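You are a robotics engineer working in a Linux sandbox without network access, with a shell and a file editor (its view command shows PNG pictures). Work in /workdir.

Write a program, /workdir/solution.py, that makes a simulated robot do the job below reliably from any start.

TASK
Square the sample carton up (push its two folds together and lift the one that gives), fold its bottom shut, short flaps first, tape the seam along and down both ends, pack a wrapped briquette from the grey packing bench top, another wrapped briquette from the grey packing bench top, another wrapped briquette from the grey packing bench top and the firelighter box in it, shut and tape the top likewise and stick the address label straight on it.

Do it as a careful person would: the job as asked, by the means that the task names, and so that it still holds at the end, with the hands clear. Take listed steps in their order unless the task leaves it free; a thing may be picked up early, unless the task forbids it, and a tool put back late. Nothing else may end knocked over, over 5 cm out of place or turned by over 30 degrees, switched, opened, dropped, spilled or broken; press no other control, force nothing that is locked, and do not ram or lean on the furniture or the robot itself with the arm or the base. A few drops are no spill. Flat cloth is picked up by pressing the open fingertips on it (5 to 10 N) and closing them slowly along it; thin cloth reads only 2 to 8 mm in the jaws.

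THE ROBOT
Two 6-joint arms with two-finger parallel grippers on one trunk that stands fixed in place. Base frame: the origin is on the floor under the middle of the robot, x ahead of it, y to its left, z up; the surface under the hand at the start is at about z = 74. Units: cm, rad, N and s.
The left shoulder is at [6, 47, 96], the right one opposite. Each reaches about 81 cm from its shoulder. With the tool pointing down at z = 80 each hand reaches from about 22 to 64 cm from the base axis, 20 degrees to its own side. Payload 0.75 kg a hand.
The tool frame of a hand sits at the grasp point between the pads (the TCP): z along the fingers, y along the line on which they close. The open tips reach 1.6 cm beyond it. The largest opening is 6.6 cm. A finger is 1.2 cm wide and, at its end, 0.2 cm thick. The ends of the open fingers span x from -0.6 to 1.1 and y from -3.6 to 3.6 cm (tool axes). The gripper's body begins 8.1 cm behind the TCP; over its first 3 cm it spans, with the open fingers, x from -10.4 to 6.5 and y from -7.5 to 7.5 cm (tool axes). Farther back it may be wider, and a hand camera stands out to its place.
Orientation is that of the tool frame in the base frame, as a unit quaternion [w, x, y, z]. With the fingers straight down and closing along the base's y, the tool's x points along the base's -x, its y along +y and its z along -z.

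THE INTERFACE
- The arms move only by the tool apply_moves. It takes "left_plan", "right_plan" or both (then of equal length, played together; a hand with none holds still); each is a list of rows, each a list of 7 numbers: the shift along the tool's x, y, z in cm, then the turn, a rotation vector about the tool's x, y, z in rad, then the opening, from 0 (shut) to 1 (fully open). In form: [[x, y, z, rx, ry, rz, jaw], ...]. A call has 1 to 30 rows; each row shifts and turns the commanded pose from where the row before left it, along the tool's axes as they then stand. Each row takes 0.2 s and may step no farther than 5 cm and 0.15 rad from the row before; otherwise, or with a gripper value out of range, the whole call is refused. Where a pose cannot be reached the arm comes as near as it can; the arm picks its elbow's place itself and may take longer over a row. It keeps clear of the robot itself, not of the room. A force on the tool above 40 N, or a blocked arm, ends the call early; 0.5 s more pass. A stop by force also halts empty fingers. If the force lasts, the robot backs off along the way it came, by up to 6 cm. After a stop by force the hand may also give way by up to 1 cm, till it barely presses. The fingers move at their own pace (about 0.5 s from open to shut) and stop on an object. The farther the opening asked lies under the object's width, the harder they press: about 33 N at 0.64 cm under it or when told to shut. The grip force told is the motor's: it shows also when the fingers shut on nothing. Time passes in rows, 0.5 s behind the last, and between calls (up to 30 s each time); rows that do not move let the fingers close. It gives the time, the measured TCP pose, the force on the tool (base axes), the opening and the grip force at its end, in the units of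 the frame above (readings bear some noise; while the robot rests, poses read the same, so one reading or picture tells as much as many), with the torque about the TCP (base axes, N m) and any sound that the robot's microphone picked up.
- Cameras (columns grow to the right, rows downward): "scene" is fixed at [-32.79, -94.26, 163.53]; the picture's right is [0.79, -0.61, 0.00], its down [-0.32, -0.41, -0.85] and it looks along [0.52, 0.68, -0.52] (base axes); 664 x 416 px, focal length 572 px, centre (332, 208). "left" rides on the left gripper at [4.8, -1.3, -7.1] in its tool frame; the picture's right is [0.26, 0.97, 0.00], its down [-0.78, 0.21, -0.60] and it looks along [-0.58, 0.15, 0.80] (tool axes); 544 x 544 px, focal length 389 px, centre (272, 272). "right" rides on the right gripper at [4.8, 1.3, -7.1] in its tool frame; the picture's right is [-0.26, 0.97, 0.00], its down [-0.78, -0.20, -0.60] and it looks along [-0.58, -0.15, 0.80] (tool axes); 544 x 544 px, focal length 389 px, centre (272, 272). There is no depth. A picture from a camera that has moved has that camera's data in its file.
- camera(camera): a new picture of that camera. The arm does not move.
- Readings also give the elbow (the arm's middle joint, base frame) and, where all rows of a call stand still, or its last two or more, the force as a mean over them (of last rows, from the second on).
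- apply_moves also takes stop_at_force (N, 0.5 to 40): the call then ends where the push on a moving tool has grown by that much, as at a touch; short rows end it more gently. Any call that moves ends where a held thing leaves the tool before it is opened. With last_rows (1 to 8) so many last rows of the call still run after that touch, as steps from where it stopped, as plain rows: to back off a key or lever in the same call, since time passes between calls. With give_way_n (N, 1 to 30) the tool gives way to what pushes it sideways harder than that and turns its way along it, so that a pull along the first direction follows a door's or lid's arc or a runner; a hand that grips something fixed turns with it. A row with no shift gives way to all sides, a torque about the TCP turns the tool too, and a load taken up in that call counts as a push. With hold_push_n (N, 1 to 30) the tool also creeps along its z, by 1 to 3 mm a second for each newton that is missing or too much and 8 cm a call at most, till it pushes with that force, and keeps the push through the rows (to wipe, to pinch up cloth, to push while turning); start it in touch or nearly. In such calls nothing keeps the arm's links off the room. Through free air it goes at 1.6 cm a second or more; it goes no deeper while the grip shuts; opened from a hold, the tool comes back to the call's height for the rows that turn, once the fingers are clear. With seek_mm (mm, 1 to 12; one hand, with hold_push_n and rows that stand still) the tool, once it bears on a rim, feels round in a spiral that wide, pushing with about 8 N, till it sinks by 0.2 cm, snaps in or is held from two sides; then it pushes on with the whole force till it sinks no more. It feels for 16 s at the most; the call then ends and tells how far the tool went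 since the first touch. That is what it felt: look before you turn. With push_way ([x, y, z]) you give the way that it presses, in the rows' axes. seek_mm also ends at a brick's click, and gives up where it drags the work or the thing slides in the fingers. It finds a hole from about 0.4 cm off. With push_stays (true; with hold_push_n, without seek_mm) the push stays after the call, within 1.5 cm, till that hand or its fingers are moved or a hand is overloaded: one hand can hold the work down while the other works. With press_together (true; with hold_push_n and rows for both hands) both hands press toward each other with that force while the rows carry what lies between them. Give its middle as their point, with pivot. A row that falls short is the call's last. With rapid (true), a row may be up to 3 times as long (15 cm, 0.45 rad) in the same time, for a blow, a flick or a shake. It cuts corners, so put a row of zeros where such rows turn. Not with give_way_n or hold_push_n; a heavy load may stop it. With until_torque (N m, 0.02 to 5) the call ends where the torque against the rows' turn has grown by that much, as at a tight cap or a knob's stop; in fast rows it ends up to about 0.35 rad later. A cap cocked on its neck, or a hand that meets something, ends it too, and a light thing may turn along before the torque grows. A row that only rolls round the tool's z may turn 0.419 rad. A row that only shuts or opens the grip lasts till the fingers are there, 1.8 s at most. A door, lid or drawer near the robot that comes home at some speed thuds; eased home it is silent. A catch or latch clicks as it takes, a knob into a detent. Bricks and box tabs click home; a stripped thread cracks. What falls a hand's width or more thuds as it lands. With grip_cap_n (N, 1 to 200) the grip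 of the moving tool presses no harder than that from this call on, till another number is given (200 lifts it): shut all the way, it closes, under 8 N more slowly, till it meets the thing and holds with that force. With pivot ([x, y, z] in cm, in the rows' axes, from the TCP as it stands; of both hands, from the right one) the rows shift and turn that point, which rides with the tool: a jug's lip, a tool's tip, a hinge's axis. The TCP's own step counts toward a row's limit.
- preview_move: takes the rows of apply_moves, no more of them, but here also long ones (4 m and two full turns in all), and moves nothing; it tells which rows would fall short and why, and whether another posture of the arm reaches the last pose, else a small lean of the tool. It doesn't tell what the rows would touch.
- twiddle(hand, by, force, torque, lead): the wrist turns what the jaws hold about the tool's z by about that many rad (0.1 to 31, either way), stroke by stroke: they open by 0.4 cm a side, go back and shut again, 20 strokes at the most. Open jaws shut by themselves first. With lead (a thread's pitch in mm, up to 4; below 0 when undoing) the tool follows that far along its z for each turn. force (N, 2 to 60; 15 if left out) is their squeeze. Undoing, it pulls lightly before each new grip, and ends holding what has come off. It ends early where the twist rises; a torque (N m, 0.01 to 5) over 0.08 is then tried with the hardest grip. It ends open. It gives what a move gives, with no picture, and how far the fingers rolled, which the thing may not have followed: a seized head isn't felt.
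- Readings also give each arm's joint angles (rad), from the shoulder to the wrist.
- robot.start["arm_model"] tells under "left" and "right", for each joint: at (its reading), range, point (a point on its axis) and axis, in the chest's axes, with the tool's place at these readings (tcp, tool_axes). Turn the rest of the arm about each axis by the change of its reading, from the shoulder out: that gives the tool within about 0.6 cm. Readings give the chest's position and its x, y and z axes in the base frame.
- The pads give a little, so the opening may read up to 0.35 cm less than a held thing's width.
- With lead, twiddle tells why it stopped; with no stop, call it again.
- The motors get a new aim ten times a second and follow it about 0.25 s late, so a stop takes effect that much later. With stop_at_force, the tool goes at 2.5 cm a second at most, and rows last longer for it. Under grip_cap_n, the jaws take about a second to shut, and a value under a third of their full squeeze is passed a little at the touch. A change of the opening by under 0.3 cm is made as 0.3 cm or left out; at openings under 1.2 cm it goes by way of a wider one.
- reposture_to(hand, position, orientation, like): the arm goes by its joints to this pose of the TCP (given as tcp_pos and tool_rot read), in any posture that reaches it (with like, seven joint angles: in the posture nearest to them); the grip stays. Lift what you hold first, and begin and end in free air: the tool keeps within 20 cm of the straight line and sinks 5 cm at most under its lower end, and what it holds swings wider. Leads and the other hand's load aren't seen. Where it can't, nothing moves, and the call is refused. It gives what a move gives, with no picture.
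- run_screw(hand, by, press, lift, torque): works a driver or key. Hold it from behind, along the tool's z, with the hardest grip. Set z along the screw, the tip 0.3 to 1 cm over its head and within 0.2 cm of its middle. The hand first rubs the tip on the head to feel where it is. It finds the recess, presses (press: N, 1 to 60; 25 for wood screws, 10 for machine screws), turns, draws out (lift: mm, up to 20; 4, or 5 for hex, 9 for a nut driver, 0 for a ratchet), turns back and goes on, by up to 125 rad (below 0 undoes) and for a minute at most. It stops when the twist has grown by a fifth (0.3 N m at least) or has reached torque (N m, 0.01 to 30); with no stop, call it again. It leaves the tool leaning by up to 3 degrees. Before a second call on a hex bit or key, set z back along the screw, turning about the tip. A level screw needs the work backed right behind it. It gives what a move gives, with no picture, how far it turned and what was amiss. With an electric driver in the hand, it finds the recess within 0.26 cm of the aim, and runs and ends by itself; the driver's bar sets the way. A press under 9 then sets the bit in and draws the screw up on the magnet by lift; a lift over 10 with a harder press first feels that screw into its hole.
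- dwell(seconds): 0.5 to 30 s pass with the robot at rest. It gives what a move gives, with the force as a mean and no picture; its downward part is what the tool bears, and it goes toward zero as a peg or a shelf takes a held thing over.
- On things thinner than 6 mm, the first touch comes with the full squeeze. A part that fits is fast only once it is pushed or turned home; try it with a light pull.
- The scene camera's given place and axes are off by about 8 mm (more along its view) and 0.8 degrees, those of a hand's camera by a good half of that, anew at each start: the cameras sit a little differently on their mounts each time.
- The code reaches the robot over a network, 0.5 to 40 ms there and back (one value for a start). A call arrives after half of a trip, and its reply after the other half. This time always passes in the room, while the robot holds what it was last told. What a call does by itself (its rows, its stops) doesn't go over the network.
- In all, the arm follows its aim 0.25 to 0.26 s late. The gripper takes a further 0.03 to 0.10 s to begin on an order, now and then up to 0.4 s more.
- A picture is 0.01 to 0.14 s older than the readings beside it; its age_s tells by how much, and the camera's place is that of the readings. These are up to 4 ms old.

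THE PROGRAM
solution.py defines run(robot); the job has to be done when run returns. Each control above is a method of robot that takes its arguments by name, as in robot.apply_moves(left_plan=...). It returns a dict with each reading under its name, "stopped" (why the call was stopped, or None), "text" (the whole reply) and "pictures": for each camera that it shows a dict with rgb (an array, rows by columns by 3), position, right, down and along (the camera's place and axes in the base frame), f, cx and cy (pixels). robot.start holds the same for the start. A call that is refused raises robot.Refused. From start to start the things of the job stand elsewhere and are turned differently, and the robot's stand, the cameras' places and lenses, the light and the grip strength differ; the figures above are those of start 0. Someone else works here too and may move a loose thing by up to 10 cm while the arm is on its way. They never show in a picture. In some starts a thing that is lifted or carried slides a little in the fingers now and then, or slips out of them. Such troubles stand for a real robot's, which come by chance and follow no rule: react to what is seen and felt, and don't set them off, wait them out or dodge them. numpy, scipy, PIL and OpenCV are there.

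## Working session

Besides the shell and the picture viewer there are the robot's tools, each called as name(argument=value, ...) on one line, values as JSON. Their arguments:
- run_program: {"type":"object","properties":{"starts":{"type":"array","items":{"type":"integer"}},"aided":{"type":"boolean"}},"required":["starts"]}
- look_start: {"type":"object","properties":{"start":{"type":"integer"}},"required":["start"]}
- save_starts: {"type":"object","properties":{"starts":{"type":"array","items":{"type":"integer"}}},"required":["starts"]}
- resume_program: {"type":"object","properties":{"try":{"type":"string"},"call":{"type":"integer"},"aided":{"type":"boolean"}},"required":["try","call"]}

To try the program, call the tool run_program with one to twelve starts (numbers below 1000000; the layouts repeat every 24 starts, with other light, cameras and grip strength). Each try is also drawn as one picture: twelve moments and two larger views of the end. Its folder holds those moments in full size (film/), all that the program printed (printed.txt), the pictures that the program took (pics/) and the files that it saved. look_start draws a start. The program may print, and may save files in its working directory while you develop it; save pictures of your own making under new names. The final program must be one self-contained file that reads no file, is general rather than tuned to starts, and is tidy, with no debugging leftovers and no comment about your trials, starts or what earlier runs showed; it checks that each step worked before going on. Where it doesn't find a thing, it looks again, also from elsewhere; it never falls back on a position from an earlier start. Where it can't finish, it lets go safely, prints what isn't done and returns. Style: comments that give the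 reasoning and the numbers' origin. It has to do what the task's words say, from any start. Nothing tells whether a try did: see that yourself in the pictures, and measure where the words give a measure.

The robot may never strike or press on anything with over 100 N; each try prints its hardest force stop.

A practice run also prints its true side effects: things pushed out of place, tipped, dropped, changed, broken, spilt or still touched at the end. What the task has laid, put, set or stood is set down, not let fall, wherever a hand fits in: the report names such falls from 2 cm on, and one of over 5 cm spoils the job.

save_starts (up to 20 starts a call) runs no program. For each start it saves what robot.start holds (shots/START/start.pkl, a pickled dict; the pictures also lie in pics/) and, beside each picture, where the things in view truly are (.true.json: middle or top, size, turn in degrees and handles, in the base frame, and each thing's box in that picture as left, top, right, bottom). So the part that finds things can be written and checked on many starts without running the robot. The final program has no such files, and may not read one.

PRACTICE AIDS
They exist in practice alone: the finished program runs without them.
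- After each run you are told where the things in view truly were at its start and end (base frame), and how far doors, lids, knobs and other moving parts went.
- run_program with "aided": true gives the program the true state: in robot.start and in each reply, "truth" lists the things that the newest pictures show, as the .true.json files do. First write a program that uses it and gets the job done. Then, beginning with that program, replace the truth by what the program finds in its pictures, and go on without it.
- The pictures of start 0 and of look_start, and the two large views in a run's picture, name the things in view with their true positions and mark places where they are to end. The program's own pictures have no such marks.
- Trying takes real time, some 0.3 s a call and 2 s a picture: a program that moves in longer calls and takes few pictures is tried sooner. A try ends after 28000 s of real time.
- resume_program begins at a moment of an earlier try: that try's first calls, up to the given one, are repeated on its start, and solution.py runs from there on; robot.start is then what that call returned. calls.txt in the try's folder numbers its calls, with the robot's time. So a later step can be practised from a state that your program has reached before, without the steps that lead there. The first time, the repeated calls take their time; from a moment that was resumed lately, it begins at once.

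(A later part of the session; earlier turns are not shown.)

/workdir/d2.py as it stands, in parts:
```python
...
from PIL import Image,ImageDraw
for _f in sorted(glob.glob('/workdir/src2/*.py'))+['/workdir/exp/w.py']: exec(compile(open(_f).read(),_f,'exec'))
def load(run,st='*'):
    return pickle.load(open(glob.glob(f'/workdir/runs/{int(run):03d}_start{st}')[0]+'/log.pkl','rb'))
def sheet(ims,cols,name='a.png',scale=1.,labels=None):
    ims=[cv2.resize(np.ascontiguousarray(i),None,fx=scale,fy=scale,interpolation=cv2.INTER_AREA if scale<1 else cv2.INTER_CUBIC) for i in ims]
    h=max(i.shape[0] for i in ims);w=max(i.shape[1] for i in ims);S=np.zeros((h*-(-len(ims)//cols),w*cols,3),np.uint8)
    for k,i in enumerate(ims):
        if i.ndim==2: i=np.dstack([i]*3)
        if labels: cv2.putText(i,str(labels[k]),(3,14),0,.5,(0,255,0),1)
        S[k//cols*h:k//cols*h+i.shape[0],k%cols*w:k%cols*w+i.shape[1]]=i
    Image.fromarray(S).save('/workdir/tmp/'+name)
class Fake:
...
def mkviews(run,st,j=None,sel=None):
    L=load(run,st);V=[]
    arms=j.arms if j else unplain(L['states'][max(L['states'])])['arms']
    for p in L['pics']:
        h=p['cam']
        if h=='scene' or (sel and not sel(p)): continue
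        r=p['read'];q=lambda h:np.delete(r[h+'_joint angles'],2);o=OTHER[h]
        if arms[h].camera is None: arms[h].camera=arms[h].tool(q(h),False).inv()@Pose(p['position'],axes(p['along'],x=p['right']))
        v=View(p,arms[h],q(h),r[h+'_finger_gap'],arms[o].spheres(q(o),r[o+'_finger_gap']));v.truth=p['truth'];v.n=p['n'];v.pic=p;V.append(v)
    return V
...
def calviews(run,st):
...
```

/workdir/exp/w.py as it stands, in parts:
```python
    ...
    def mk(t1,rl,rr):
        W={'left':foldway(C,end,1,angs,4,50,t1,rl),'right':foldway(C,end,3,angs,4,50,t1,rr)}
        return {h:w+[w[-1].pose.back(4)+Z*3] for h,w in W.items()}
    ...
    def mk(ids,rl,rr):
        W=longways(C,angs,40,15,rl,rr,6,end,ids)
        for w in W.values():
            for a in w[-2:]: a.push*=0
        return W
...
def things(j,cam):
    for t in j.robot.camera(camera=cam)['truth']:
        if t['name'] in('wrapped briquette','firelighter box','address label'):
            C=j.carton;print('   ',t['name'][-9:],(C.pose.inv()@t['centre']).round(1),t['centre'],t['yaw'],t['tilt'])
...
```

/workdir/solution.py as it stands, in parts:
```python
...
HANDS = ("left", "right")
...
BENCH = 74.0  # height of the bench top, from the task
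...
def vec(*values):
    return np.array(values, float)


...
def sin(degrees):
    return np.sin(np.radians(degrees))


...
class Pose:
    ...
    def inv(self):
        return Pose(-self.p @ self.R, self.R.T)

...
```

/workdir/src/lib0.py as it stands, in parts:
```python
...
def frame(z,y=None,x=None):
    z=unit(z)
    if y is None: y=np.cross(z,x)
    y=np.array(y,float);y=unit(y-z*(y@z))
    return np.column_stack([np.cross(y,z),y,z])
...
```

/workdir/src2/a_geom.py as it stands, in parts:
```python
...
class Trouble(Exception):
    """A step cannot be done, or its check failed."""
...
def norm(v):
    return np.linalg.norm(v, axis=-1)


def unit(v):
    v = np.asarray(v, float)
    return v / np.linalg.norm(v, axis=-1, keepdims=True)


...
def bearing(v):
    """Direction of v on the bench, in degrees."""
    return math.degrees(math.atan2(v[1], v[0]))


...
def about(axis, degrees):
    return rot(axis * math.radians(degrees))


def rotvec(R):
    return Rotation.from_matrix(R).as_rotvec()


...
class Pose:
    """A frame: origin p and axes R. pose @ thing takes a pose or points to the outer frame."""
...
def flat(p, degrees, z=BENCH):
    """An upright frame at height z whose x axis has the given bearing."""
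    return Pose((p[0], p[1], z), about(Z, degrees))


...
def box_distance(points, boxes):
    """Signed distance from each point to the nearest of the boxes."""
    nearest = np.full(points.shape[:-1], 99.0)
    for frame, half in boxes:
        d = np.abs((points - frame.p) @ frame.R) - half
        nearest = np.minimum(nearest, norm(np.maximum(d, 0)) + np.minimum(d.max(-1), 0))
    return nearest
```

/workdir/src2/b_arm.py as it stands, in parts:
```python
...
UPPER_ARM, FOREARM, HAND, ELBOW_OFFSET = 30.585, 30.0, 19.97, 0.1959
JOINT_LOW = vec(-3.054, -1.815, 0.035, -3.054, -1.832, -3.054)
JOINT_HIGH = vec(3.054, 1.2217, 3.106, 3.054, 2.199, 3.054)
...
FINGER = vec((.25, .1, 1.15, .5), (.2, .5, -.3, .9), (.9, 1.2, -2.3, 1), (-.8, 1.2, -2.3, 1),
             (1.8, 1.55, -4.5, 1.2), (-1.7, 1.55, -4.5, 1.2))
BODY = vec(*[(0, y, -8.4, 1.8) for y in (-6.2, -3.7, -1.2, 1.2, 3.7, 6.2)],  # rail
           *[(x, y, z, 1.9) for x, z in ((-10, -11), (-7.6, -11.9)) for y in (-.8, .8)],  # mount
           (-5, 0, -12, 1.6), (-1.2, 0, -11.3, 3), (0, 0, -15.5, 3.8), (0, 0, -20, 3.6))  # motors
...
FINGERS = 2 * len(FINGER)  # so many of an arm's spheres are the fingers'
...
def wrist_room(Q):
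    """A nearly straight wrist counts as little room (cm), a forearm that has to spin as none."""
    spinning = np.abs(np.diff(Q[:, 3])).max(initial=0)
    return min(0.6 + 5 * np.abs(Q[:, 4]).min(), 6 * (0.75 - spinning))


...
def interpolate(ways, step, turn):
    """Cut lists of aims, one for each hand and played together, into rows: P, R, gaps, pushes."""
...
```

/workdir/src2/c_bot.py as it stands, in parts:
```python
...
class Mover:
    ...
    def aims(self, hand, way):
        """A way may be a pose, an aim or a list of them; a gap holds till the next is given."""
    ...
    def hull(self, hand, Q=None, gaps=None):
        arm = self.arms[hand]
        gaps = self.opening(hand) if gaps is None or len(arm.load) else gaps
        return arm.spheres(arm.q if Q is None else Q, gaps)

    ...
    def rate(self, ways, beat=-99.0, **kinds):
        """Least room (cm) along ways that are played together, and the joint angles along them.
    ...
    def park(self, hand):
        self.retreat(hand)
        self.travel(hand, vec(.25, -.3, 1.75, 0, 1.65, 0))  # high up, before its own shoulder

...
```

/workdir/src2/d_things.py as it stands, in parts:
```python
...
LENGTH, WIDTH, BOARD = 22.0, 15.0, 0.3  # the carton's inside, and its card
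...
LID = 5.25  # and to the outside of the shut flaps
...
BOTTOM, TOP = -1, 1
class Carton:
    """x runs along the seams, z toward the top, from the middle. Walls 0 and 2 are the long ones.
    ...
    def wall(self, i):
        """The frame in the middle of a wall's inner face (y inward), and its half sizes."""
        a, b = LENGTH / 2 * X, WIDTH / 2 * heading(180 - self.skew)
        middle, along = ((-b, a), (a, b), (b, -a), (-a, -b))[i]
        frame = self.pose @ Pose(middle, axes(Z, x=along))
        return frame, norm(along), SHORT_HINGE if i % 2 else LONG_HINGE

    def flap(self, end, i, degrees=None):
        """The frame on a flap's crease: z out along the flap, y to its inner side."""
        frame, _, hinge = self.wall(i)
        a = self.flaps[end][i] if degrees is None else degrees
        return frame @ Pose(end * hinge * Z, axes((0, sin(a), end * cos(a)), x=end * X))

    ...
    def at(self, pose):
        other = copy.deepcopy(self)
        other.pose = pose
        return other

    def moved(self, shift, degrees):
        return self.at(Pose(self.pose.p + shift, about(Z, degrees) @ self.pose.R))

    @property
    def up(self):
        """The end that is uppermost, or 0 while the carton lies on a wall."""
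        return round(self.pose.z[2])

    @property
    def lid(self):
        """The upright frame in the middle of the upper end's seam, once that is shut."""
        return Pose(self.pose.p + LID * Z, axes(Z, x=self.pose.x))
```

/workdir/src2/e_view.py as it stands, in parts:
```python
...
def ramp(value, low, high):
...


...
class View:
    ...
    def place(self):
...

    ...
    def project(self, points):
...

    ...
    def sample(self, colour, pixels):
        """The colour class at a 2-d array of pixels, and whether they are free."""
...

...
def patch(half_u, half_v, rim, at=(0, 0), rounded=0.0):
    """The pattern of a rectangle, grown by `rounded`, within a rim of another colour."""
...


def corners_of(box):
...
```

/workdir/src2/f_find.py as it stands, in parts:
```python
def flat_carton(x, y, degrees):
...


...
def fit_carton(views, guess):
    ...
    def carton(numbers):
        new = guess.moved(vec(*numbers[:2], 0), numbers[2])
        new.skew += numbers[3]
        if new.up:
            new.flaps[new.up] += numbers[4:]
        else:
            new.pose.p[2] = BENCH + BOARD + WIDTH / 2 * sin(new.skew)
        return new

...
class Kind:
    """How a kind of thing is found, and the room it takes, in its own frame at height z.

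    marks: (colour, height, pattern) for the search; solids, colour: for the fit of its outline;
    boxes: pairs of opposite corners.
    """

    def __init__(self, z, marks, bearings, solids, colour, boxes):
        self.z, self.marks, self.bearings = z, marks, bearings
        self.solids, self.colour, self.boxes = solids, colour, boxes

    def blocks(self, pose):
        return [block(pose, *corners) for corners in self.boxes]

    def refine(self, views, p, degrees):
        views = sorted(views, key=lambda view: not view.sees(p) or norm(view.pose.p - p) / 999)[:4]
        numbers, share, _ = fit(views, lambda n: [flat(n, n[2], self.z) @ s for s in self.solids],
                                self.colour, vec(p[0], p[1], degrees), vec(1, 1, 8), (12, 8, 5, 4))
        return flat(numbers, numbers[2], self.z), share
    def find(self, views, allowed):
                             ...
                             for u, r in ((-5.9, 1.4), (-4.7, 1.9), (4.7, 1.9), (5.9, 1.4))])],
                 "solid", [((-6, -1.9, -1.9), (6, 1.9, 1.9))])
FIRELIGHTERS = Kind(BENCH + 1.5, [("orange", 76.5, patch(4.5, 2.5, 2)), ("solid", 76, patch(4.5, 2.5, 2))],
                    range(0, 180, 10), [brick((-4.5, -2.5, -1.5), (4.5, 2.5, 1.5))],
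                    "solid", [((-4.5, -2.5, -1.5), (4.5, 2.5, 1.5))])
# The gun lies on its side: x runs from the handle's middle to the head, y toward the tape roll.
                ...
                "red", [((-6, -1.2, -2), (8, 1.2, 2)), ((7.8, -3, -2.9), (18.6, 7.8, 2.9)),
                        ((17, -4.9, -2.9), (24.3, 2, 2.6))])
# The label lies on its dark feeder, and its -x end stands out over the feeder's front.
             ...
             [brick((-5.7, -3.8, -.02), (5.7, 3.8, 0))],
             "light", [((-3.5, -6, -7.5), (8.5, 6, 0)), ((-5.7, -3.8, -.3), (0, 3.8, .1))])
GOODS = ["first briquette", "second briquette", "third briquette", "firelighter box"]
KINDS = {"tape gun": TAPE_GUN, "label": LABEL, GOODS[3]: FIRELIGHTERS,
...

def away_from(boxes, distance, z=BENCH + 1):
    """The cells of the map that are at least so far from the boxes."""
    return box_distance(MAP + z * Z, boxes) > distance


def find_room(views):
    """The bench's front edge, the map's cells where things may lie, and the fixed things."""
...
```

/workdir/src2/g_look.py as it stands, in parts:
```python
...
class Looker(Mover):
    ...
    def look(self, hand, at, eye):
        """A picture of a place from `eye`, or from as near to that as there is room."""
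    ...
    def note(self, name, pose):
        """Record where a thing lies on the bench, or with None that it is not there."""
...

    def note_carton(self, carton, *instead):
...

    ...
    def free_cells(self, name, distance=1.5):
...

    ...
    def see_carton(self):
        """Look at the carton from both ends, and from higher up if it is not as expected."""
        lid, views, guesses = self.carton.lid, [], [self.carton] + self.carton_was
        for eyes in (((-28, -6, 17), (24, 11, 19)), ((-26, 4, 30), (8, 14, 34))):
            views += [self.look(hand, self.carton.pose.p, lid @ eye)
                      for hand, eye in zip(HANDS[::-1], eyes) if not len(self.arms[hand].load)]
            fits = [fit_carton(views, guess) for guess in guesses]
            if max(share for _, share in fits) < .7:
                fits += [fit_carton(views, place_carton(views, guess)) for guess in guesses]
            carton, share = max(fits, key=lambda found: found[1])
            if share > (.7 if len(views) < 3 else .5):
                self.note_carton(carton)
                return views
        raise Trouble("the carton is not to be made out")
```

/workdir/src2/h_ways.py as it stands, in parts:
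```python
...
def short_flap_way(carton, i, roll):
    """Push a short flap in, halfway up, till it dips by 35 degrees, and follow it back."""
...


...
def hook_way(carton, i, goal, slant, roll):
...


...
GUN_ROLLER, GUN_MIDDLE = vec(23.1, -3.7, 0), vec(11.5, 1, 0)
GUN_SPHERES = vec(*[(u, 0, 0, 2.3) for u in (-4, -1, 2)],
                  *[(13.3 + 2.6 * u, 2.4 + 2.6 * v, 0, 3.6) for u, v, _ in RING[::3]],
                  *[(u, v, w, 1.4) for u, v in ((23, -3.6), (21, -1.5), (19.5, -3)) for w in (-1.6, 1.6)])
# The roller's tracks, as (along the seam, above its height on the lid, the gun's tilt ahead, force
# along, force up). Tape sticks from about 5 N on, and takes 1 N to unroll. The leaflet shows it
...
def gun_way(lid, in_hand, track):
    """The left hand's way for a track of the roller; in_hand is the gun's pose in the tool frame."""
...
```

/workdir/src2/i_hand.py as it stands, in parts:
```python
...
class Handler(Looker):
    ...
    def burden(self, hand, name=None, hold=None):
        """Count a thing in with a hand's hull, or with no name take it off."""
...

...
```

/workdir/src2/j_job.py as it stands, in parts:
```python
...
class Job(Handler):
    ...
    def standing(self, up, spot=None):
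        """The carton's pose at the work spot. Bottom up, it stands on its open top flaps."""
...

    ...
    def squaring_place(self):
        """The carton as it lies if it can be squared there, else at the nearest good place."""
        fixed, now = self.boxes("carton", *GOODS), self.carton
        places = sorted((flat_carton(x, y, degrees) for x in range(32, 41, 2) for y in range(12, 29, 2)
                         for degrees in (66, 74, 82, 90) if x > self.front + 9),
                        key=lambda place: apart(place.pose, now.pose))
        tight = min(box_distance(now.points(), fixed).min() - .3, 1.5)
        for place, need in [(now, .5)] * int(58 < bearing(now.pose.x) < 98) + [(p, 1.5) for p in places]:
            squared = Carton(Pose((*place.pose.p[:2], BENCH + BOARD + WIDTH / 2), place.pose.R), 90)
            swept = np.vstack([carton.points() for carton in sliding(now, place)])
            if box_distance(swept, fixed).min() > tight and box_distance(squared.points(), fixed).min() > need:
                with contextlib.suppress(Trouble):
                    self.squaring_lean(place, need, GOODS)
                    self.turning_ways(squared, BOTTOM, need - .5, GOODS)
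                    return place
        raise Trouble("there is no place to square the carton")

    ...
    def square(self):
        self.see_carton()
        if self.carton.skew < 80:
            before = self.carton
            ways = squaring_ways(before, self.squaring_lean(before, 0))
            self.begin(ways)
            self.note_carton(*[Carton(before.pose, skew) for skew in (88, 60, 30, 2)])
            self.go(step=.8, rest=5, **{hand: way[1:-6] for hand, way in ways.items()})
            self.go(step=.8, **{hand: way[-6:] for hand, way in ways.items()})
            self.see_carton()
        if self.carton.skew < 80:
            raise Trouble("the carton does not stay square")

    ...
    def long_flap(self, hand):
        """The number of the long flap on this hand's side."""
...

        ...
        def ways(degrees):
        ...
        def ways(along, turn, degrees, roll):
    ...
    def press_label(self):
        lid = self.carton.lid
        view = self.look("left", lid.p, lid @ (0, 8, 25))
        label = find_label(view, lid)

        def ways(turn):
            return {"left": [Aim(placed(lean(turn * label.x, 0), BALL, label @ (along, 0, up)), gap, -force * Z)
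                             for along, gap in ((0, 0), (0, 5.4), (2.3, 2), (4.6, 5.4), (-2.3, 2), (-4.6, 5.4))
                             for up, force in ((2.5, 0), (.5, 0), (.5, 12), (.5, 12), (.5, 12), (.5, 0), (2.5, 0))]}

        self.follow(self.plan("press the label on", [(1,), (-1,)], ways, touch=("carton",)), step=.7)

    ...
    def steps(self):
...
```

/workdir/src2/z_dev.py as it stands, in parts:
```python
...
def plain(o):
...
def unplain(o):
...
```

```bash
cd /workdir && cat > ed.py <<'E'
def sub(f,a,b,n=1):
    f='/workdir/src2/'+[x for x in __import__('os').listdir('/workdir/src2') if x[0]==f][0] if len(f)==1 else f
    t=open(f).read();assert a in t,(f,a);assert n!=1 or t.count(a)==1,('many',a);open(f,'w').write(t.replace(a,b))
def between(f,a,b,new):
    f='/workdir/src2/'+[x for x in __import__('os').listdir('/workdir/src2') if x[0]==f][0]
    t=open(f).read();i=t.index(a);k=t.index(b,i+len(a)) if b else len(t);open(f,'w').write(t[:i]+new+t[k:])
E
python3 - <<'E'
from ed import *
sub('f','''    boxes: pairs of opposite corners.
    """

    def __init__(self, z, marks, bearings, solids, colour, boxes):
        self.z, self.marks, self.bearings = z, marks, bearings
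        self.solids, self.colour, self.boxes = solids, colour, boxes
''','''    boxes: pairs of opposite corners, while it lies; spheres, width: while it is in the jaws.
    """

    def __init__(self, z, marks, bearings, solids, colour, boxes=(), spheres=(), width=0.0):
        self.z, self.marks, self.bearings = z, marks, bearings
        self.solids, self.colour, self.boxes = solids, colour, boxes
        self.spheres, self.width = vec(*spheres), width
''')
sub('f','''[((-6, -1.9, -1.9), (6, 1.9, 1.9))])''','''[((-6, -1.9, -1.9), (6, 1.9, 1.9))],
                 [(u, 0, 0, 1.9) for u in np.linspace(-4.1, 4.1, 4)], 3.64)''')
sub('f','''[((-4.5, -2.5, -1.5), (4.5, 2.5, 1.5))])''','''[((-4.5, -2.5, -1.5), (4.5, 2.5, 1.5))],
                    [(u, v, 0, 1.5) for u in (-3, -1, 1, 3) for v in (-1, 1)], 4.92)''')
sub('f','''((17, -4.9, -2.9), (24.3, 2, 2.6))])''','''((17, -4.9, -2.9), (24.3, 2, 2.6))],
                [*[(u, 0, 0, 2.3) for u in (-4, -1, 2)],
                 *[(13.3 + 2.6 * u, 2.4 + 2.6 * v, 0, 3.6) for u, v, _ in RING[::3]],
                 *[(u, v, w, 1.4) for u, v in ((23, -3.6), (21, -1.5), (19.5, -3)) for w in (-1.6, 1.6)]],
                2.16)''')
sub('f','''((-5.7, -3.8, -.3), (0, 3.8, .1))])
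''','''((-5.7, -3.8, -.3), (0, 3.8, .1))],
             [(u, v, w, 2) for u, w in ((-1.5, -1.5), (3, -4.5)) for v in (-2, 2)])
STUCK_LABEL = Kind(BENCH + 2 * LID, [("pale", BENCH + 2 * LID, patch(5.7, 3.8, 1))], range(0, 180, 6),
                   LABEL.solids, "pale")
''')
sub('e','''    "card":''','''    "pale": lambda warm, red, light: ramp(warm, .42, .2),
    "card":''')
between('h','GUN_SPHERES =','# The roller','')
sub('f','''def away_from(''','''def fit_held_gun(view, in_hand):
    """The gun's pose in the tool frame. Between the pads it can slide and turn in their plane."""
    def pose(numbers):
        return Pose((numbers[0], 0, numbers[1]), about(Y, numbers[2])) @ in_hand

    tool = view.arm.tool(view.q)
    numbers, share, _ = fit([view], lambda n: [tool @ pose(n) @ solid for solid in TAPE_GUN.solids],
                            "red", np.zeros(3), vec(.5, .5, 6), (40, 24, 16, 10, 6))
    return pose(numbers)


def taped(views, lid):
    """Whether tape lies over the whole seam, and from its ends at least 3.5 cm down the walls."""
    faces = [(Z, np.outer(np.linspace(-10.3, 10.3, 20), X))]
    faces += [(side * X, side * (LENGTH / 2 + BOARD) * X - np.outer(np.linspace(.7, 3.5, 8), Z))
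              for side in (-1, 1)]
    for normal, line in faces:
        points = lid @ (line + vec(-.5, .5)[:, None, None] * Y)
        seen = [np.prod(view.sample("orange", view.project(points)), axis=0) for view in views
                if unit(view.pose.p - points[0, 0]) @ lid.R @ normal > .2]
        if not seen or (np.max(seen, axis=0) > .4).mean() < .9:
            return False
    return True


def away_from(''')
sub('g','''        for eyes in (((-28, -6, 17), (24, 11, 19)), ((-26, 4, 30), (8, 14, 34))):
            views += [self.look(hand, self.carton.pose.p, lid @ eye)
                      for hand, eye in zip(HANDS[::-1], eyes) if not len(self.arms[hand].load)]''','''        busy = [hand for hand, arm in self.arms.items() if len(arm.load) or arm.push.any()]
        for eyes in (((-28, -6, 17), (24, 11, 19)), ((-26, 4, 30), (8, 14, 34))):
            views += [self.look(hand, self.carton.pose.p, lid @ eye + 12 * (self.carton.skew < 9) * Z)
                      for hand, eye in zip(HANDS[::-1], eyes) if hand not in busy]''')
E
cat > exp/dv.py <<'E'
NAMES=('front','left','back','right')
def truecarton(T,old=None):
    sk=[T[k]['now'] if k!='back wall' else 180-T[k]['now'] for k in('left wall','right wall','back wall') if k in T]
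    C=Carton(Pose(),np.mean(sk) if sk else old.skew if old else 90);A=[];B=[];DA=[];DB=[]
    for i,k in enumerate(NAMES):
        f=C.wall(i)[0];w=T.get(k+' wall' if i else 'sample carton')
        if w: A.append(f.p-.15*f.y);B.append(w['centre'])
        if w and i: DA.append(-Z);DB.append(w['axis'])
        for e,n in((BOTTOM,'bottom'),(TOP,'top')):
            t=T.get(f'{k} {n} flap');C.flaps[e][i]=t['now'] if t else np.nan
            if t: g=C.flap(e,i);A+=[g.p-.15*f.y,g.p-.15*f.y+3.8*g.z];B+=[t['pivot'],t['centre']];DA.append(-g.x);DB.append(t['axis'])
    A=np.array(A);B=np.array(B,float)
    R=Rotation.align_vectors(np.vstack([B-B.mean(0),5*np.array(DB)]),np.vstack([A-A.mean(0),5*np.array(DA)]))[0].as_matrix()
    C.pose=Pose(B.mean(0)-R@A.mean(0),R);return C
def why(j,ways,touch=(),ignore=(),poke=()):
    rows=interpolate({h:j.aims(h,w) for h,w in ways.items()},2.5,.2);H={};out='';paths=j.rate(ways,99)[1]
    for h,(P,R,g,_) in rows.items():
        Q=paths[h];low=JOINT_LOW.copy();low[2]=ELBOW_OFFSET+.3;m=np.minimum(Q-low,JOINT_HIGH-Q);k=np.unravel_index(m.argmin(),m.shape)
        out+=f' {h[0]}/{len(Q)}:'+(f' joint{k[1]} r{k[0]} {20*m.min():.1f};' if m.min()<.05 else '')+(f' wrist {wrist_room(Q):.1f};' if wrist_room(Q)<1 else '');c,r=H[h]=j.hull(h,Q,g)
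        for n,b in j.world.items():
            if n in ignore: continue
            d=box_distance(c,b)-r
            if n in touch: d[:,:FINGERS]=99;d[:,FINGERS+len(BODY)+9:]=99
            if n in poke: d[:,[0,len(FINGER)]]=99
            k=np.unravel_index(d.argmin(),d.shape)
            if d.min()<1: out+=f' {n} r{k[0]} s{k[1]} {d.min():.1f};'
    if len(H)==2:
        (c,r),(c2,r2)=H['left'],H['right'];d=norm(c[:,:,None]-c2[:,None])-r[:,None]-r2-1;k=np.unravel_index(d.argmin(),d.shape)
        if d.min()<1: out+=f' apart {[int(v) for v in k]} {d.min():.1f}'
    return out
def fl(v): return '['+' '.join('%.0f'%x for x in v)+']'
def f1(v): return '['+' '.join('%.1f'%x for x in v)+']'
class Job(Job):
    k=0;loud=1
    def shoot(s,hand):
        v=super().shoot(hand);s.robot.acc={**s.robot.__dict__.get('acc',{}),**s.robot.fresh};return v
    def choose(s,what,options,make,*a,**kw):
        options=list(options);kinds={k:v for k,v in kw.items() if k in('touch','poke','ignore')};quiet=what=='look' or GOODS[0] in kw.get('ignore',())
        try: o=super().choose(what,options,make,*a,**kw)
        except Trouble:
            if not quiet and options: o=max(options,key=lambda o:s.rate(make(*o),**kinds)[0]);print('  NO ROOM',what,[x for x in o if not isinstance(x,Pose)],why(s,make(*o),**kinds))
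            raise
        r=s.rate(make(*o),**kinds)[0]
        if not quiet and (s.loud>1 or s.loud and r<-.3): print('  ',what,[x for x in o if not isinstance(x,Pose)],'%.1f'%r,why(s,make(*o),**kinds))
        return o
    def see_carton(s):
        s.robot.acc={}
        try: return super().see_carton()
        finally:
            C=s.carton;t=''
            if any('flap' in k for k in s.robot.acc):
                T=truecarton(s.robot.acc,C);t='err '+f1([*(C.pose.p-T.pose.p),bearing(C.pose.x)-bearing(T.pose.x)])+' true %.0f '%T.skew+fl(T.flaps[C.up or 1])+(' TILT %.2f'%T.pose.z[2] if .02<abs(T.pose.z[2])<.999 else '')
            if s.loud: print(f'  #{s.robot.n} carton',f1([*C.pose.p[:2],bearing(C.pose.x)]),'%.0f'%C.skew,fl(C.flaps[C.up or 1]),'sh %.2f'%LAST[0],t)
    def see(s,name,hand):
        super().see(name,hand);P=s.things[name];key={'tape gun':'red tape gun','label':'address label'}.get(name,name if 'box' in name else 'wrapped briquette')
        T=[t for t in (s.robot.pics[-1]['truth'] or []) if t['name']==key] if s.robot.pics else [];e=''
        if T: t=min(T,key=lambda t:norm(P.p-t['centre']));e='err '+f1([*(P.p-t.get('handles',[t['centre']])[0])[:2],(bearing(P.x)-t['yaw']+45)%90-45])
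        if s.loud: print(f'  #{s.robot.n} {name}',f1([*P.p[:2],bearing(P.x)]),e)
LAST=[0]
_fc=fit_carton
def fit_carton(v,g):
    r=_fc(v,g);k=id(v[-1]);LAST[:]=[max(r[1],LAST[0]) if LAST[-1] is v[-1] else r[1],v[-1]];return r
_fg=fit_held_gun
def fit_held_gun(v,g):
    r=_fg(v,g);N=GUN_HOLD.inv();print('   in hand',f1(r@GUN_ROLLER-N@GUN_ROLLER),f1(np.degrees(rotvec(r.R@N.R.T))));return r
UPTO=99;VERB=()
def main(j):
    S=j.steps()
    while j.k<min(len(S),UPTO):
        s=j.robot;s.verbose=j.k in VERB;s.states[s.n]=plain({k:v for k,v in j.__dict__.items() if k not in('robot','reply')})
        if j.loud: print(f'== {j.k} {S[j.k][0]} @{s.n} t={j.reply["t"]}')
        if not j.attempt(*S[j.k]): print('GAVE UP');return
        j.k+=1
    for h in HANDS: j.park(h)
    print('END',j.robot.n,j.reply['t'])
E
sed -i "s#+\['/workdir/exp/w.py'\]#+['/workdir/exp/dv.py']#" d2.py
cat > sim.py <<'E'
# ideal-robot, ideal-perception dry run of the plans: sim.py START...
from d2 import *
import os,time
def world(st):
    f=f'/workdir/tmp/w{st}.pkl'
    if not os.path.exists(f):
        V,T,B,F,x=calviews(62,st);r=Fake();r.start=load(62,st)['log'][-1][2];j=Job(r);j.arms={v.arm.hand:v.arm for v in V}
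        j.note_carton(flat_carton(*x));j.front,j.usable,fx=find_room(V);j.world.update(fx)
        for n in KINDS: j.note(n,KINDS[n].find(V,j.free_cells(n)))
        pickle.dump((r.start,plain({k:v for k,v in j.__dict__.items() if k not in('robot','reply')})),open(f,'wb'))
    return pickle.load(open(f,'rb'))
class R:
    class Refused(Exception): pass
    n=0;states={}
    def any(s,**kw):
        o=dict(s.start);o['stopped']=None;s.n+=1
        for h,a in j.arms.items():
            o[h+'_joint angles']=np.insert(a.q,2,0);o[h+'_finger_gap']=KINDS[j.held[h][0]].width if h in j.held else a.gap
            for row in kw.get(h+'_plan',[]): assert np.linalg.norm(row[:3])<=5 and np.linalg.norm(row[3:6])<=.15 and 0<=row[6]<=1,row
        return o
    apply_moves=dwell=reposture_to=any
class Ideal(Job):
    def shoot(s,hand): return hand
    def see(s,name,hand): p=s.things[name].p;s.look(hand,p,p+27*Z+8*unit(s.arms[hand].shoulder-p))
    def see_carton(s): return Looker.see_carton(s)
    def attempt(s,what,step,*a):
        t=time.time()
        try: step(*a)
        except Trouble as e: print('FAIL',what,e);return False
        if time.time()-t>8: print('   slow',what,round(time.time()-t))
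        return True
    def drag(s,g): a=s.carton.pose;super().drag(g);b=s.carton.pose;print('   drag',fl([*a.p[:2],bearing(a.x)]),fl([*b.p[:2],bearing(b.x)]))
    def shift(s,n,*a): p=s.things[n].p;super().shift(n,*a);P=s.things[n];print('   shift',n[:5],fl(p[:2]),fl([*P.p[:2],bearing(P.x)]))
    def choose_spot(s): super().choose_spot();print('   spot',f1([*s.spot.p[:2],bearing(s.spot.x)]))
fit_carton=lambda v,g:(g,1);fit_held_gun=lambda v,g:g;taped=lambda *a:True
Kind.refine=lambda s,v,p,d:(flat(p,d,s.z),1)
STUCK_LABEL.find=lambda *a:j.carton.lid@flat((0,3),0,0)
Ideal.loud=int(os.environ.get('L',0));UPTO=int(os.environ.get('U',99))
for st in sys.argv[1:]:
    print('#### start',st);r=R();r.start,S=world(int(st));j=Ideal(r);j.__dict__.update(unplain(S));j.k=1;main(j)
E
python3 - <<'E'
from ed import *
sub('j','''        label = find_label(view, lid)
''','''        label = STUCK_LABEL.find([view], norm((MAP - lid.p)[..., :2]) < 8)
        if label is None:
            raise Trouble("the label is not to be seen on the carton")
''')
E
time ./py sim.py 27 2>&1 | tail -30
```

```text
Traceback (most recent call last):
  File "/workdir/sim.py", line 40, in <module>
    print('#### start',st);r=R();r.start,S=world(int(st));j=Ideal(r);j.__dict__.update(unplain(S));j.k=1;main(j)
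                                                                                                         ~~~~^^^
  File "/workdir/exp/dv.py", line 72, in main
    if not j.attempt(*S[j.k]): print('GAVE UP');return
           ~~~~~~~~~^^^^^^^^^
  File "/workdir/sim.py", line 28, in attempt
    try: step(*a)
         ~~~~^^^^
  File "/workdir/src2/j_job.py", line 114, in make_room
    self.see_carton()
    ~~~~~~~~~~~~~~~^^
  File "/workdir/sim.py", line 25, in see_carton
    def see_carton(s): return Looker.see_carton(s)
                              ~~~~~~~~~~~~~~~~~^^^
  File "/workdir/src2/g_look.py", line 140, in see_carton
    fits = [fit_carton(views, guess) for guess in guesses]
            ~~~~~~~~~~^^^^^^^^^^^^^^
  File "/workdir/exp/dv.py", line 62, in fit_carton
    r=_fc(v,g);k=id(v[-1]);LAST[:]=[max(r[1],LAST[0]) if LAST[-1] is v[-1] else r[1],v[-1]];return r
  File "/workdir/src2/f_find.py", line 56, in fit_carton
    numbers, share, _ = fit(views, lambda n: [corners_of(box) for box in carton(n).panels()], "warm",
                        ~~~^^^^^^^^^^^^^^^^^^^^^^^^^^^^^^^^^^^^^^^^^^^^^^^^^^^^^^^^^^^^^^^^^^^^^^^^^^
  File "/workdir/src2/e_view.py", line 125, in fit
    edges = [view.outline(solids, colour, reach) for view in views]
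             ^^^^^^^^^^^^
AttributeError: 'str' object has no attribute 'outline'
real	0m3.579s
user	0m3.352s
sys	0m0.145s
```

```bash
cd /workdir && sed -i "s#^from d2 import \*#exec(open('/workdir/d2.py').read())#" sim.py && time L=2 ./py sim.py 27 2>&1 | tail -50
```

```text
== 2 square the carton @23 t=125.5
   square the carton [12] 1.9  l/43: r/43:
== 3 fold the bottom's short flaps @38 t=125.5
   turn the carton over [(-90, 50, 20), (-90, 50, 20)] 0.1  l/29: bench r0 s0 0.1; r/29: bench r1 s0 0.1;
   fold the short flaps [(135,), (135,)] 1.8  l/15: r/15:
   crease a flap [-1] 0.5  l/7: carton r6 s12 0.5;
   crease a flap [1] 0.5  l/7: carton r6 s17 0.5;
== 4 fold the bottom's long flaps @67 t=125.5
   fold a long flap [0, 180] 1.8  l/17:
   back the carton [40, 70, 90] 0.3  r/2: carton r1 s1 0.3;
   fold a long flap [-50, 0] 1.6  r/17:
   back the carton [0, 55, 0] 0.5  l/3: carton r2 s1 0.5;
== 5 tack the bottom shut @113 t=125.5
   hold the flaps [48] 2.5  r/9:
== 6 tape the bottom @146 t=125.5
   hold the carton [-7, 30, 50, 90] 0.2  r/8: kept free r1 s26 0.2;
== 7 turn the carton over and open its top @178 t=125.5
   turn the carton over [(20, -40, 40), (-20, -40, 28)] 1.7  l/39: r/39:
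   fold a long flap [0, 0] 4.4  l/17:
   fold a long flap [50, 0] 1.8  r/17:
== 8 pack the first briquette @209 t=125.5
   shift secon [30 -14] [30 -1 -30]
   pack the second briquette [90] 0.9  l/10: carton r9 s19 0.9;
== 9 pack the second briquette @237 t=125.5
   shift first [28 -25] [30 -1 -30]
   pack the first briquette [-90] 0.8  l/11: carton r10 s17 0.8;
== 10 pack the third briquette @264 t=125.5
   shift third [28 -34] [30 -1 -30]
   pack the third briquette [90] 0.8  l/10: carton r7 s17 0.8;
== 11 pack the firelighter box @292 t=125.5
   shift firel [40 -25] [30 -1 -30]
   pack the firelighter box [90] 0.6  l/9: carton r7 s17 0.6;
== 12 fold the top's short flaps @320 t=125.5
   fold the short flaps [(135,), (110,)] 1.3  l/15: r/15:
   crease a flap [-1] 0.6  l/6: carton r5 s12 0.6;
   crease a flap [1] 0.6  l/6: carton r5 s17 0.6;
== 13 fold the top's long flaps @344 t=125.5
   fold a long flap [0, 0] 2.8  l/17:
   back the carton [25, 70, 90] -0.8  r/2: carton r1 s4 -0.8; label r0 s12 0.4;
   fold a long flap [-50, 180] 0.2  r/17: joint2 r0 0.2;
   back the carton [0, 35, 0] 0.2  l/3: carton r2 s1 0.2;
== 14 tack the top shut @392 t=125.5
   hold the flaps [48] 1.6  r/9:
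== 15 tape the top @425 t=125.5
   hold the carton [-7, 30, 50, 90] 0.2  r/8: kept free r0 s26 0.2;
== 16 lay the label on @457 t=125.5
   take the label ['right', -1, 0, 3] 1.4  r/13:
== 17 press it on @472 t=125.5
   press the label on [1] 4.5  l/80:
END 482 125.5
real	0m14.759s
user	0m14.597s
sys	0m0.148s
```

```bash
cd /workdir && python3 - <<'E'
from ed import *
sub('d','''    @property
    def up(self):''','''    def skewed(self, skew):
        """Lying on a wall, its middle rises with the skew."""
        other = self.at(self.pose + (not self.up) * WIDTH / 2 * (sin(skew) - sin(self.skew)) * Z)
        other.skew = skew
        return other

    @property
    def up(self):''')
sub('f','''        new = guess.moved(vec(*numbers[:2], 0), numbers[2])
        new.skew += numbers[3]
        if new.up:
            new.flaps[new.up] += numbers[4:]
        else:
            new.pose.p[2] = BENCH + BOARD + WIDTH / 2 * sin(new.skew)
''','''        new = guess.moved(vec(*numbers[:2], 0), numbers[2]).skewed(guess.skew + numbers[3])
        if new.up:
            new.flaps[new.up] += numbers[4:]
''')
sub('j','Carton(Pose((*place.pose.p[:2], BENCH + BOARD + WIDTH / 2), place.pose.R), 90)','place.skewed(90)')
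sub('j','Carton(before.pose, skew)','before.skewed(skew)')
E
(./py sim.py 24 25 26 27 28 > tmp/o1 2>&1 &  ./py sim.py 30 31 33 39 44 > tmp/o2 2>&1; wait); cat tmp/o1 tmp/o2 | grep -v "\[30 -1 -30\]"
```

```text
#### start 24
   spot [37.0 27.0 69.0]
FAIL make room there is no place to square the carton
GAVE UP
#### start 25
   spot [40.0 21.0 69.0]
   shift first [34 -4] [37 -19 0]
   drag [34 23 52] [38 22 66]
  NO ROOM fold the short flaps [(135,), (135,)]  l/15: r/15: joint2 r7 -5.9;
FAIL fold the bottom's short flaps there is no room to fold the short flaps
GAVE UP
#### start 26
   spot [40.0 19.0 69.0]
   shift third [26 -6] [25 -28 -60]
   drag [37 16 55] [36 16 74]
  NO ROOM fold a long flap [0, 0]  r/17: joint2 r0 -6.2;
FAIL fold the top's long flaps there is no room to fold a long flap
GAVE UP
#### start 27
   spot [38.5 19.0 69.0]
   shift third [26 -3] [28 -34 30]
   drag [40 23 102] [34 18 90]
END 482 125.5
#### start 28
   spot [37.0 17.0 69.0]
   drag [36 19 61] [36 16 74]
   shift third [30 -14] [30 -1 150]
FAIL pack the first briquette there is no room to pack the third briquette
GAVE UP
#### start 30
   spot [40.0 17.0 69.0]
   shift third [26 -8] [25 -36 -60]
   drag [32 14 127] [40 12 74]
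END 485 141.3
#### start 31
   spot [37.0 27.0 63.0]
FAIL make room there is no place to square the carton
GAVE UP
#### start 33
   spot [37.0 27.0 69.0]
   shift third [34 2] [34 -1 0]
   drag [29 26 110] [38 28 66]
  NO ROOM fold the short flaps [(135,), (135,)]  l/15: r/15: joint2 r4 -6.1;
FAIL fold the bottom's short flaps there is no room to fold the short flaps
GAVE UP
#### start 39
   spot [40.0 27.0 69.0]
FAIL make room there is no place to square the carton
GAVE UP
#### start 44
   spot [37.0 19.0 69.0]
   shift first [28 -4] [42 -24 30]
   drag [31 22 64] [36 18 64]
FAIL fold the top's long flaps the right arm cannot reach along its way
GAVE UP
```

```bash
cd /workdir && cat > tmp/feas.py <<'E'
import sys;A=sys.argv[1:];sys.argv=sys.argv[:1]
exec(open('/workdir/sim.py').read())
r=R();r.start,S=world(27);j=Ideal(r);j.__dict__.update(unplain(S))
for a in j.arms.values(): a.offset*=0;a.shift*=0
j.world={k:j.world[k] for k in('bench','robot')}
def best(opts,mk,**k):
    m=-9
    for o in opts:
        m=max(m,j.rate(mk(*o),m,**k)[0])
        if m>2: break
    return min(m,2)
def C(up,fl_=(0,0,0,0)):
    c=Carton(j.standing(up),90);c.flaps[up][:]=fl_
    if up>0: c.flaps[-1][:]=90
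    j.note_carton(c);return c
H=list(itertools.product((0,35,-35,50,-50,62,-62),(0,180,90,-90)))
def short(): c=C(-1);return best([(135,),(-135,)],lambda r:{'right':short_flap_way(c,3,r)},ignore=('carton',))
def shortl(): c=C(1);return best([(135,),(-135,)],lambda r:{'left':short_flap_way(c,1,r)},ignore=('carton',))
def longt(): c=C(1,(-42,84,-42,84));i=j.long_flap('right');return best(H,lambda *h:{'right':hook_way(c,i,92,*h)},touch=('carton',))
def longb(): c=C(-1,(0,84,0,84));i=j.long_flap('right');return best(H,lambda *h:{'right':hook_way(c,i,92,*h)},touch=('carton',))
def splay(): c=C(1);i=j.long_flap('right');return best(H,lambda *h:{'right':hook_way(c,i,-85,*h)},touch=('carton',))
def gun(up):
    c=C(up,(90,)*4);j.burden('left','tape gun',GUN_HOLD);x=j.rate({'left':gun_way(c.lid,GUN_HOLD.inv(),STRIP+AWAY)},ignore=('carton','bench'))[0];j.burden('left');return min(x,2)
def gunt(): return gun(1)
def gunb(): return gun(-1)
for b in map(int,A):
    print('bearing',b,' y=',list(range(12,29,4)))
    for x in(35,37,39,41):
        o=''
        for y in range(12,29,4):
            j.spot=flat((x,y),b);v={f.__name__:f() for f in(short,shortl,longt,longb,splay,gunt,gunb)}
            o+='%-36s|'%' '.join('%s%.1f'%(k,x) for k,x in v.items() if x<.5)
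        print(x,o)
E
(./py tmp/feas.py 50 57 > tmp/o1 2>&1 &  ./py tmp/feas.py 63 69 > tmp/o2 2>&1; wait); cat tmp/o1 tmp/o2
```

```text
bearing 50  y= [12, 16, 20, 24, 28]
35 gunt-3.5                            |gunt-3.5                            |gunt-3.5                            |short-6.0 gunt-3.5                  |short-6.0 longb-3.9 gunt-3.5        |
37 gunt-1.5                            |gunt-1.5                            |gunt-1.5                            |short-6.0 gunt-1.5                  |short-6.0 longb-6.0 splay-0.4 gunt-1.5|
39 gunt0.5                             |gunt0.5                             |short-0.1 gunt0.5                   |short-6.0 gunt0.5                   |short-6.0 longt-1.5 longb-6.0 splay-2.8 gunt0.5|
41                                     |                                    |short-6.0                           |short-6.0                           |short-6.0 longt-6.0 longb-6.0 splay-6.0|
bearing 57  y= [12, 16, 20, 24, 28]
35 gunt-0.9                            |gunt-0.9                            |gunt-0.9                            |short-6.0 gunt-0.9                  |short-6.0 longb0.5 gunt-0.9         |
37                                     |                                    |                                    |short-6.0                           |short-6.0 longb-3.0                 |
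39                                     |                                    |                                    |short-6.0                           |short-6.0 longb-6.0 splay-0.2       |
41                                     |                                    |short-2.3                           |short-6.0                           |short-6.0 longt-2.4 longb-6.0 splay-3.1|
bearing 63  y= [12, 16, 20, 24, 28]
35                                     |                                    |                                    |short-6.0                           |short-6.0                           |
37                                     |                                    |                                    |short-6.0                           |short-6.0 longt0.0 longb-3.5        |
39                                     |                                    |                                    |short-6.0                           |short-6.0 longt-6.0 longb-6.0 splay0.4|
41                                     |                                    |short-1.8                           |short-6.0 longt0.2 longb0.5         |short-6.0 longt-6.0 longb-6.0 splay-6.0|
bearing 69  y= [12, 16, 20, 24, 28]
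35                                     |                                    |                                    |short-6.0                           |short-6.0 longt-6.0 longb-6.0       |
37                                     |                                    |                                    |short-6.0 longt0.2                  |short-6.0 longt-6.0 longb-6.0 splay-0.9|
39                                     |                                    |                                    |short-6.0 longt-6.0 longb-5.3       |short-6.0 longt-6.0 longb-6.0 splay-6.0|
41                                     |                                    |short-2.6 longt-0.4                 |short-6.0 longt-6.0 longb-6.0       |short-6.0 longt-6.0 longb-6.0 splay-6.0|
```

```bash
cd /workdir && cat >> d2.py <<'E'
def plan_view(j,extra=(),s=4):
    im=np.full((150*s,80*s,3),255,np.uint8);P=lambda p:np.int32(np.c_[(p[:,0]-10)*s,(95-p[:,1])*s])
    for x in range(20,90,10): cv2.line(im,((x-10)*s,0),((x-10)*s,150*s),(225,)*3);cv2.putText(im,str(x),((x-10)*s,150*s-3),0,.3,(0,0,0))
    for y in range(-50,100,10): cv2.line(im,(0,(95-y)*s),(80*s,(95-y)*s),(225,)*3);cv2.putText(im,str(y),(0,(95-y)*s),0,.3,(0,0,0))
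    cv2.line(im,(int((j.front-10)*s),0),(int((j.front-10)*s),150*s),(0,150,0))
    for n,B in list(j.world.items())+[('x',extra)]:
        if n in('bench','robot'): continue
        for b in B: cv2.polylines(im,[cv2.convexHull(P(corners_of(b)))],True,(200,120,0) if n=='carton' else (255,0,255) if n=='x' else (0,0,0))
    return im
E
cat > tmp/pv.py <<'E'
import sys;A=sys.argv[1:];sys.argv=sys.argv[:1]
exec(open('/workdir/sim.py').read())
I=[]
for st in A:
    r=R();r.start,S=world(int(st));j=Ideal(r);j.__dict__.update(unplain(S));I.append(plan_view(j,s=3))
sheet(I,5,labels=A)
E
./py tmp/pv.py 24 25 26 27 28 30 31 33 39 44
```

```text
(no output)
```

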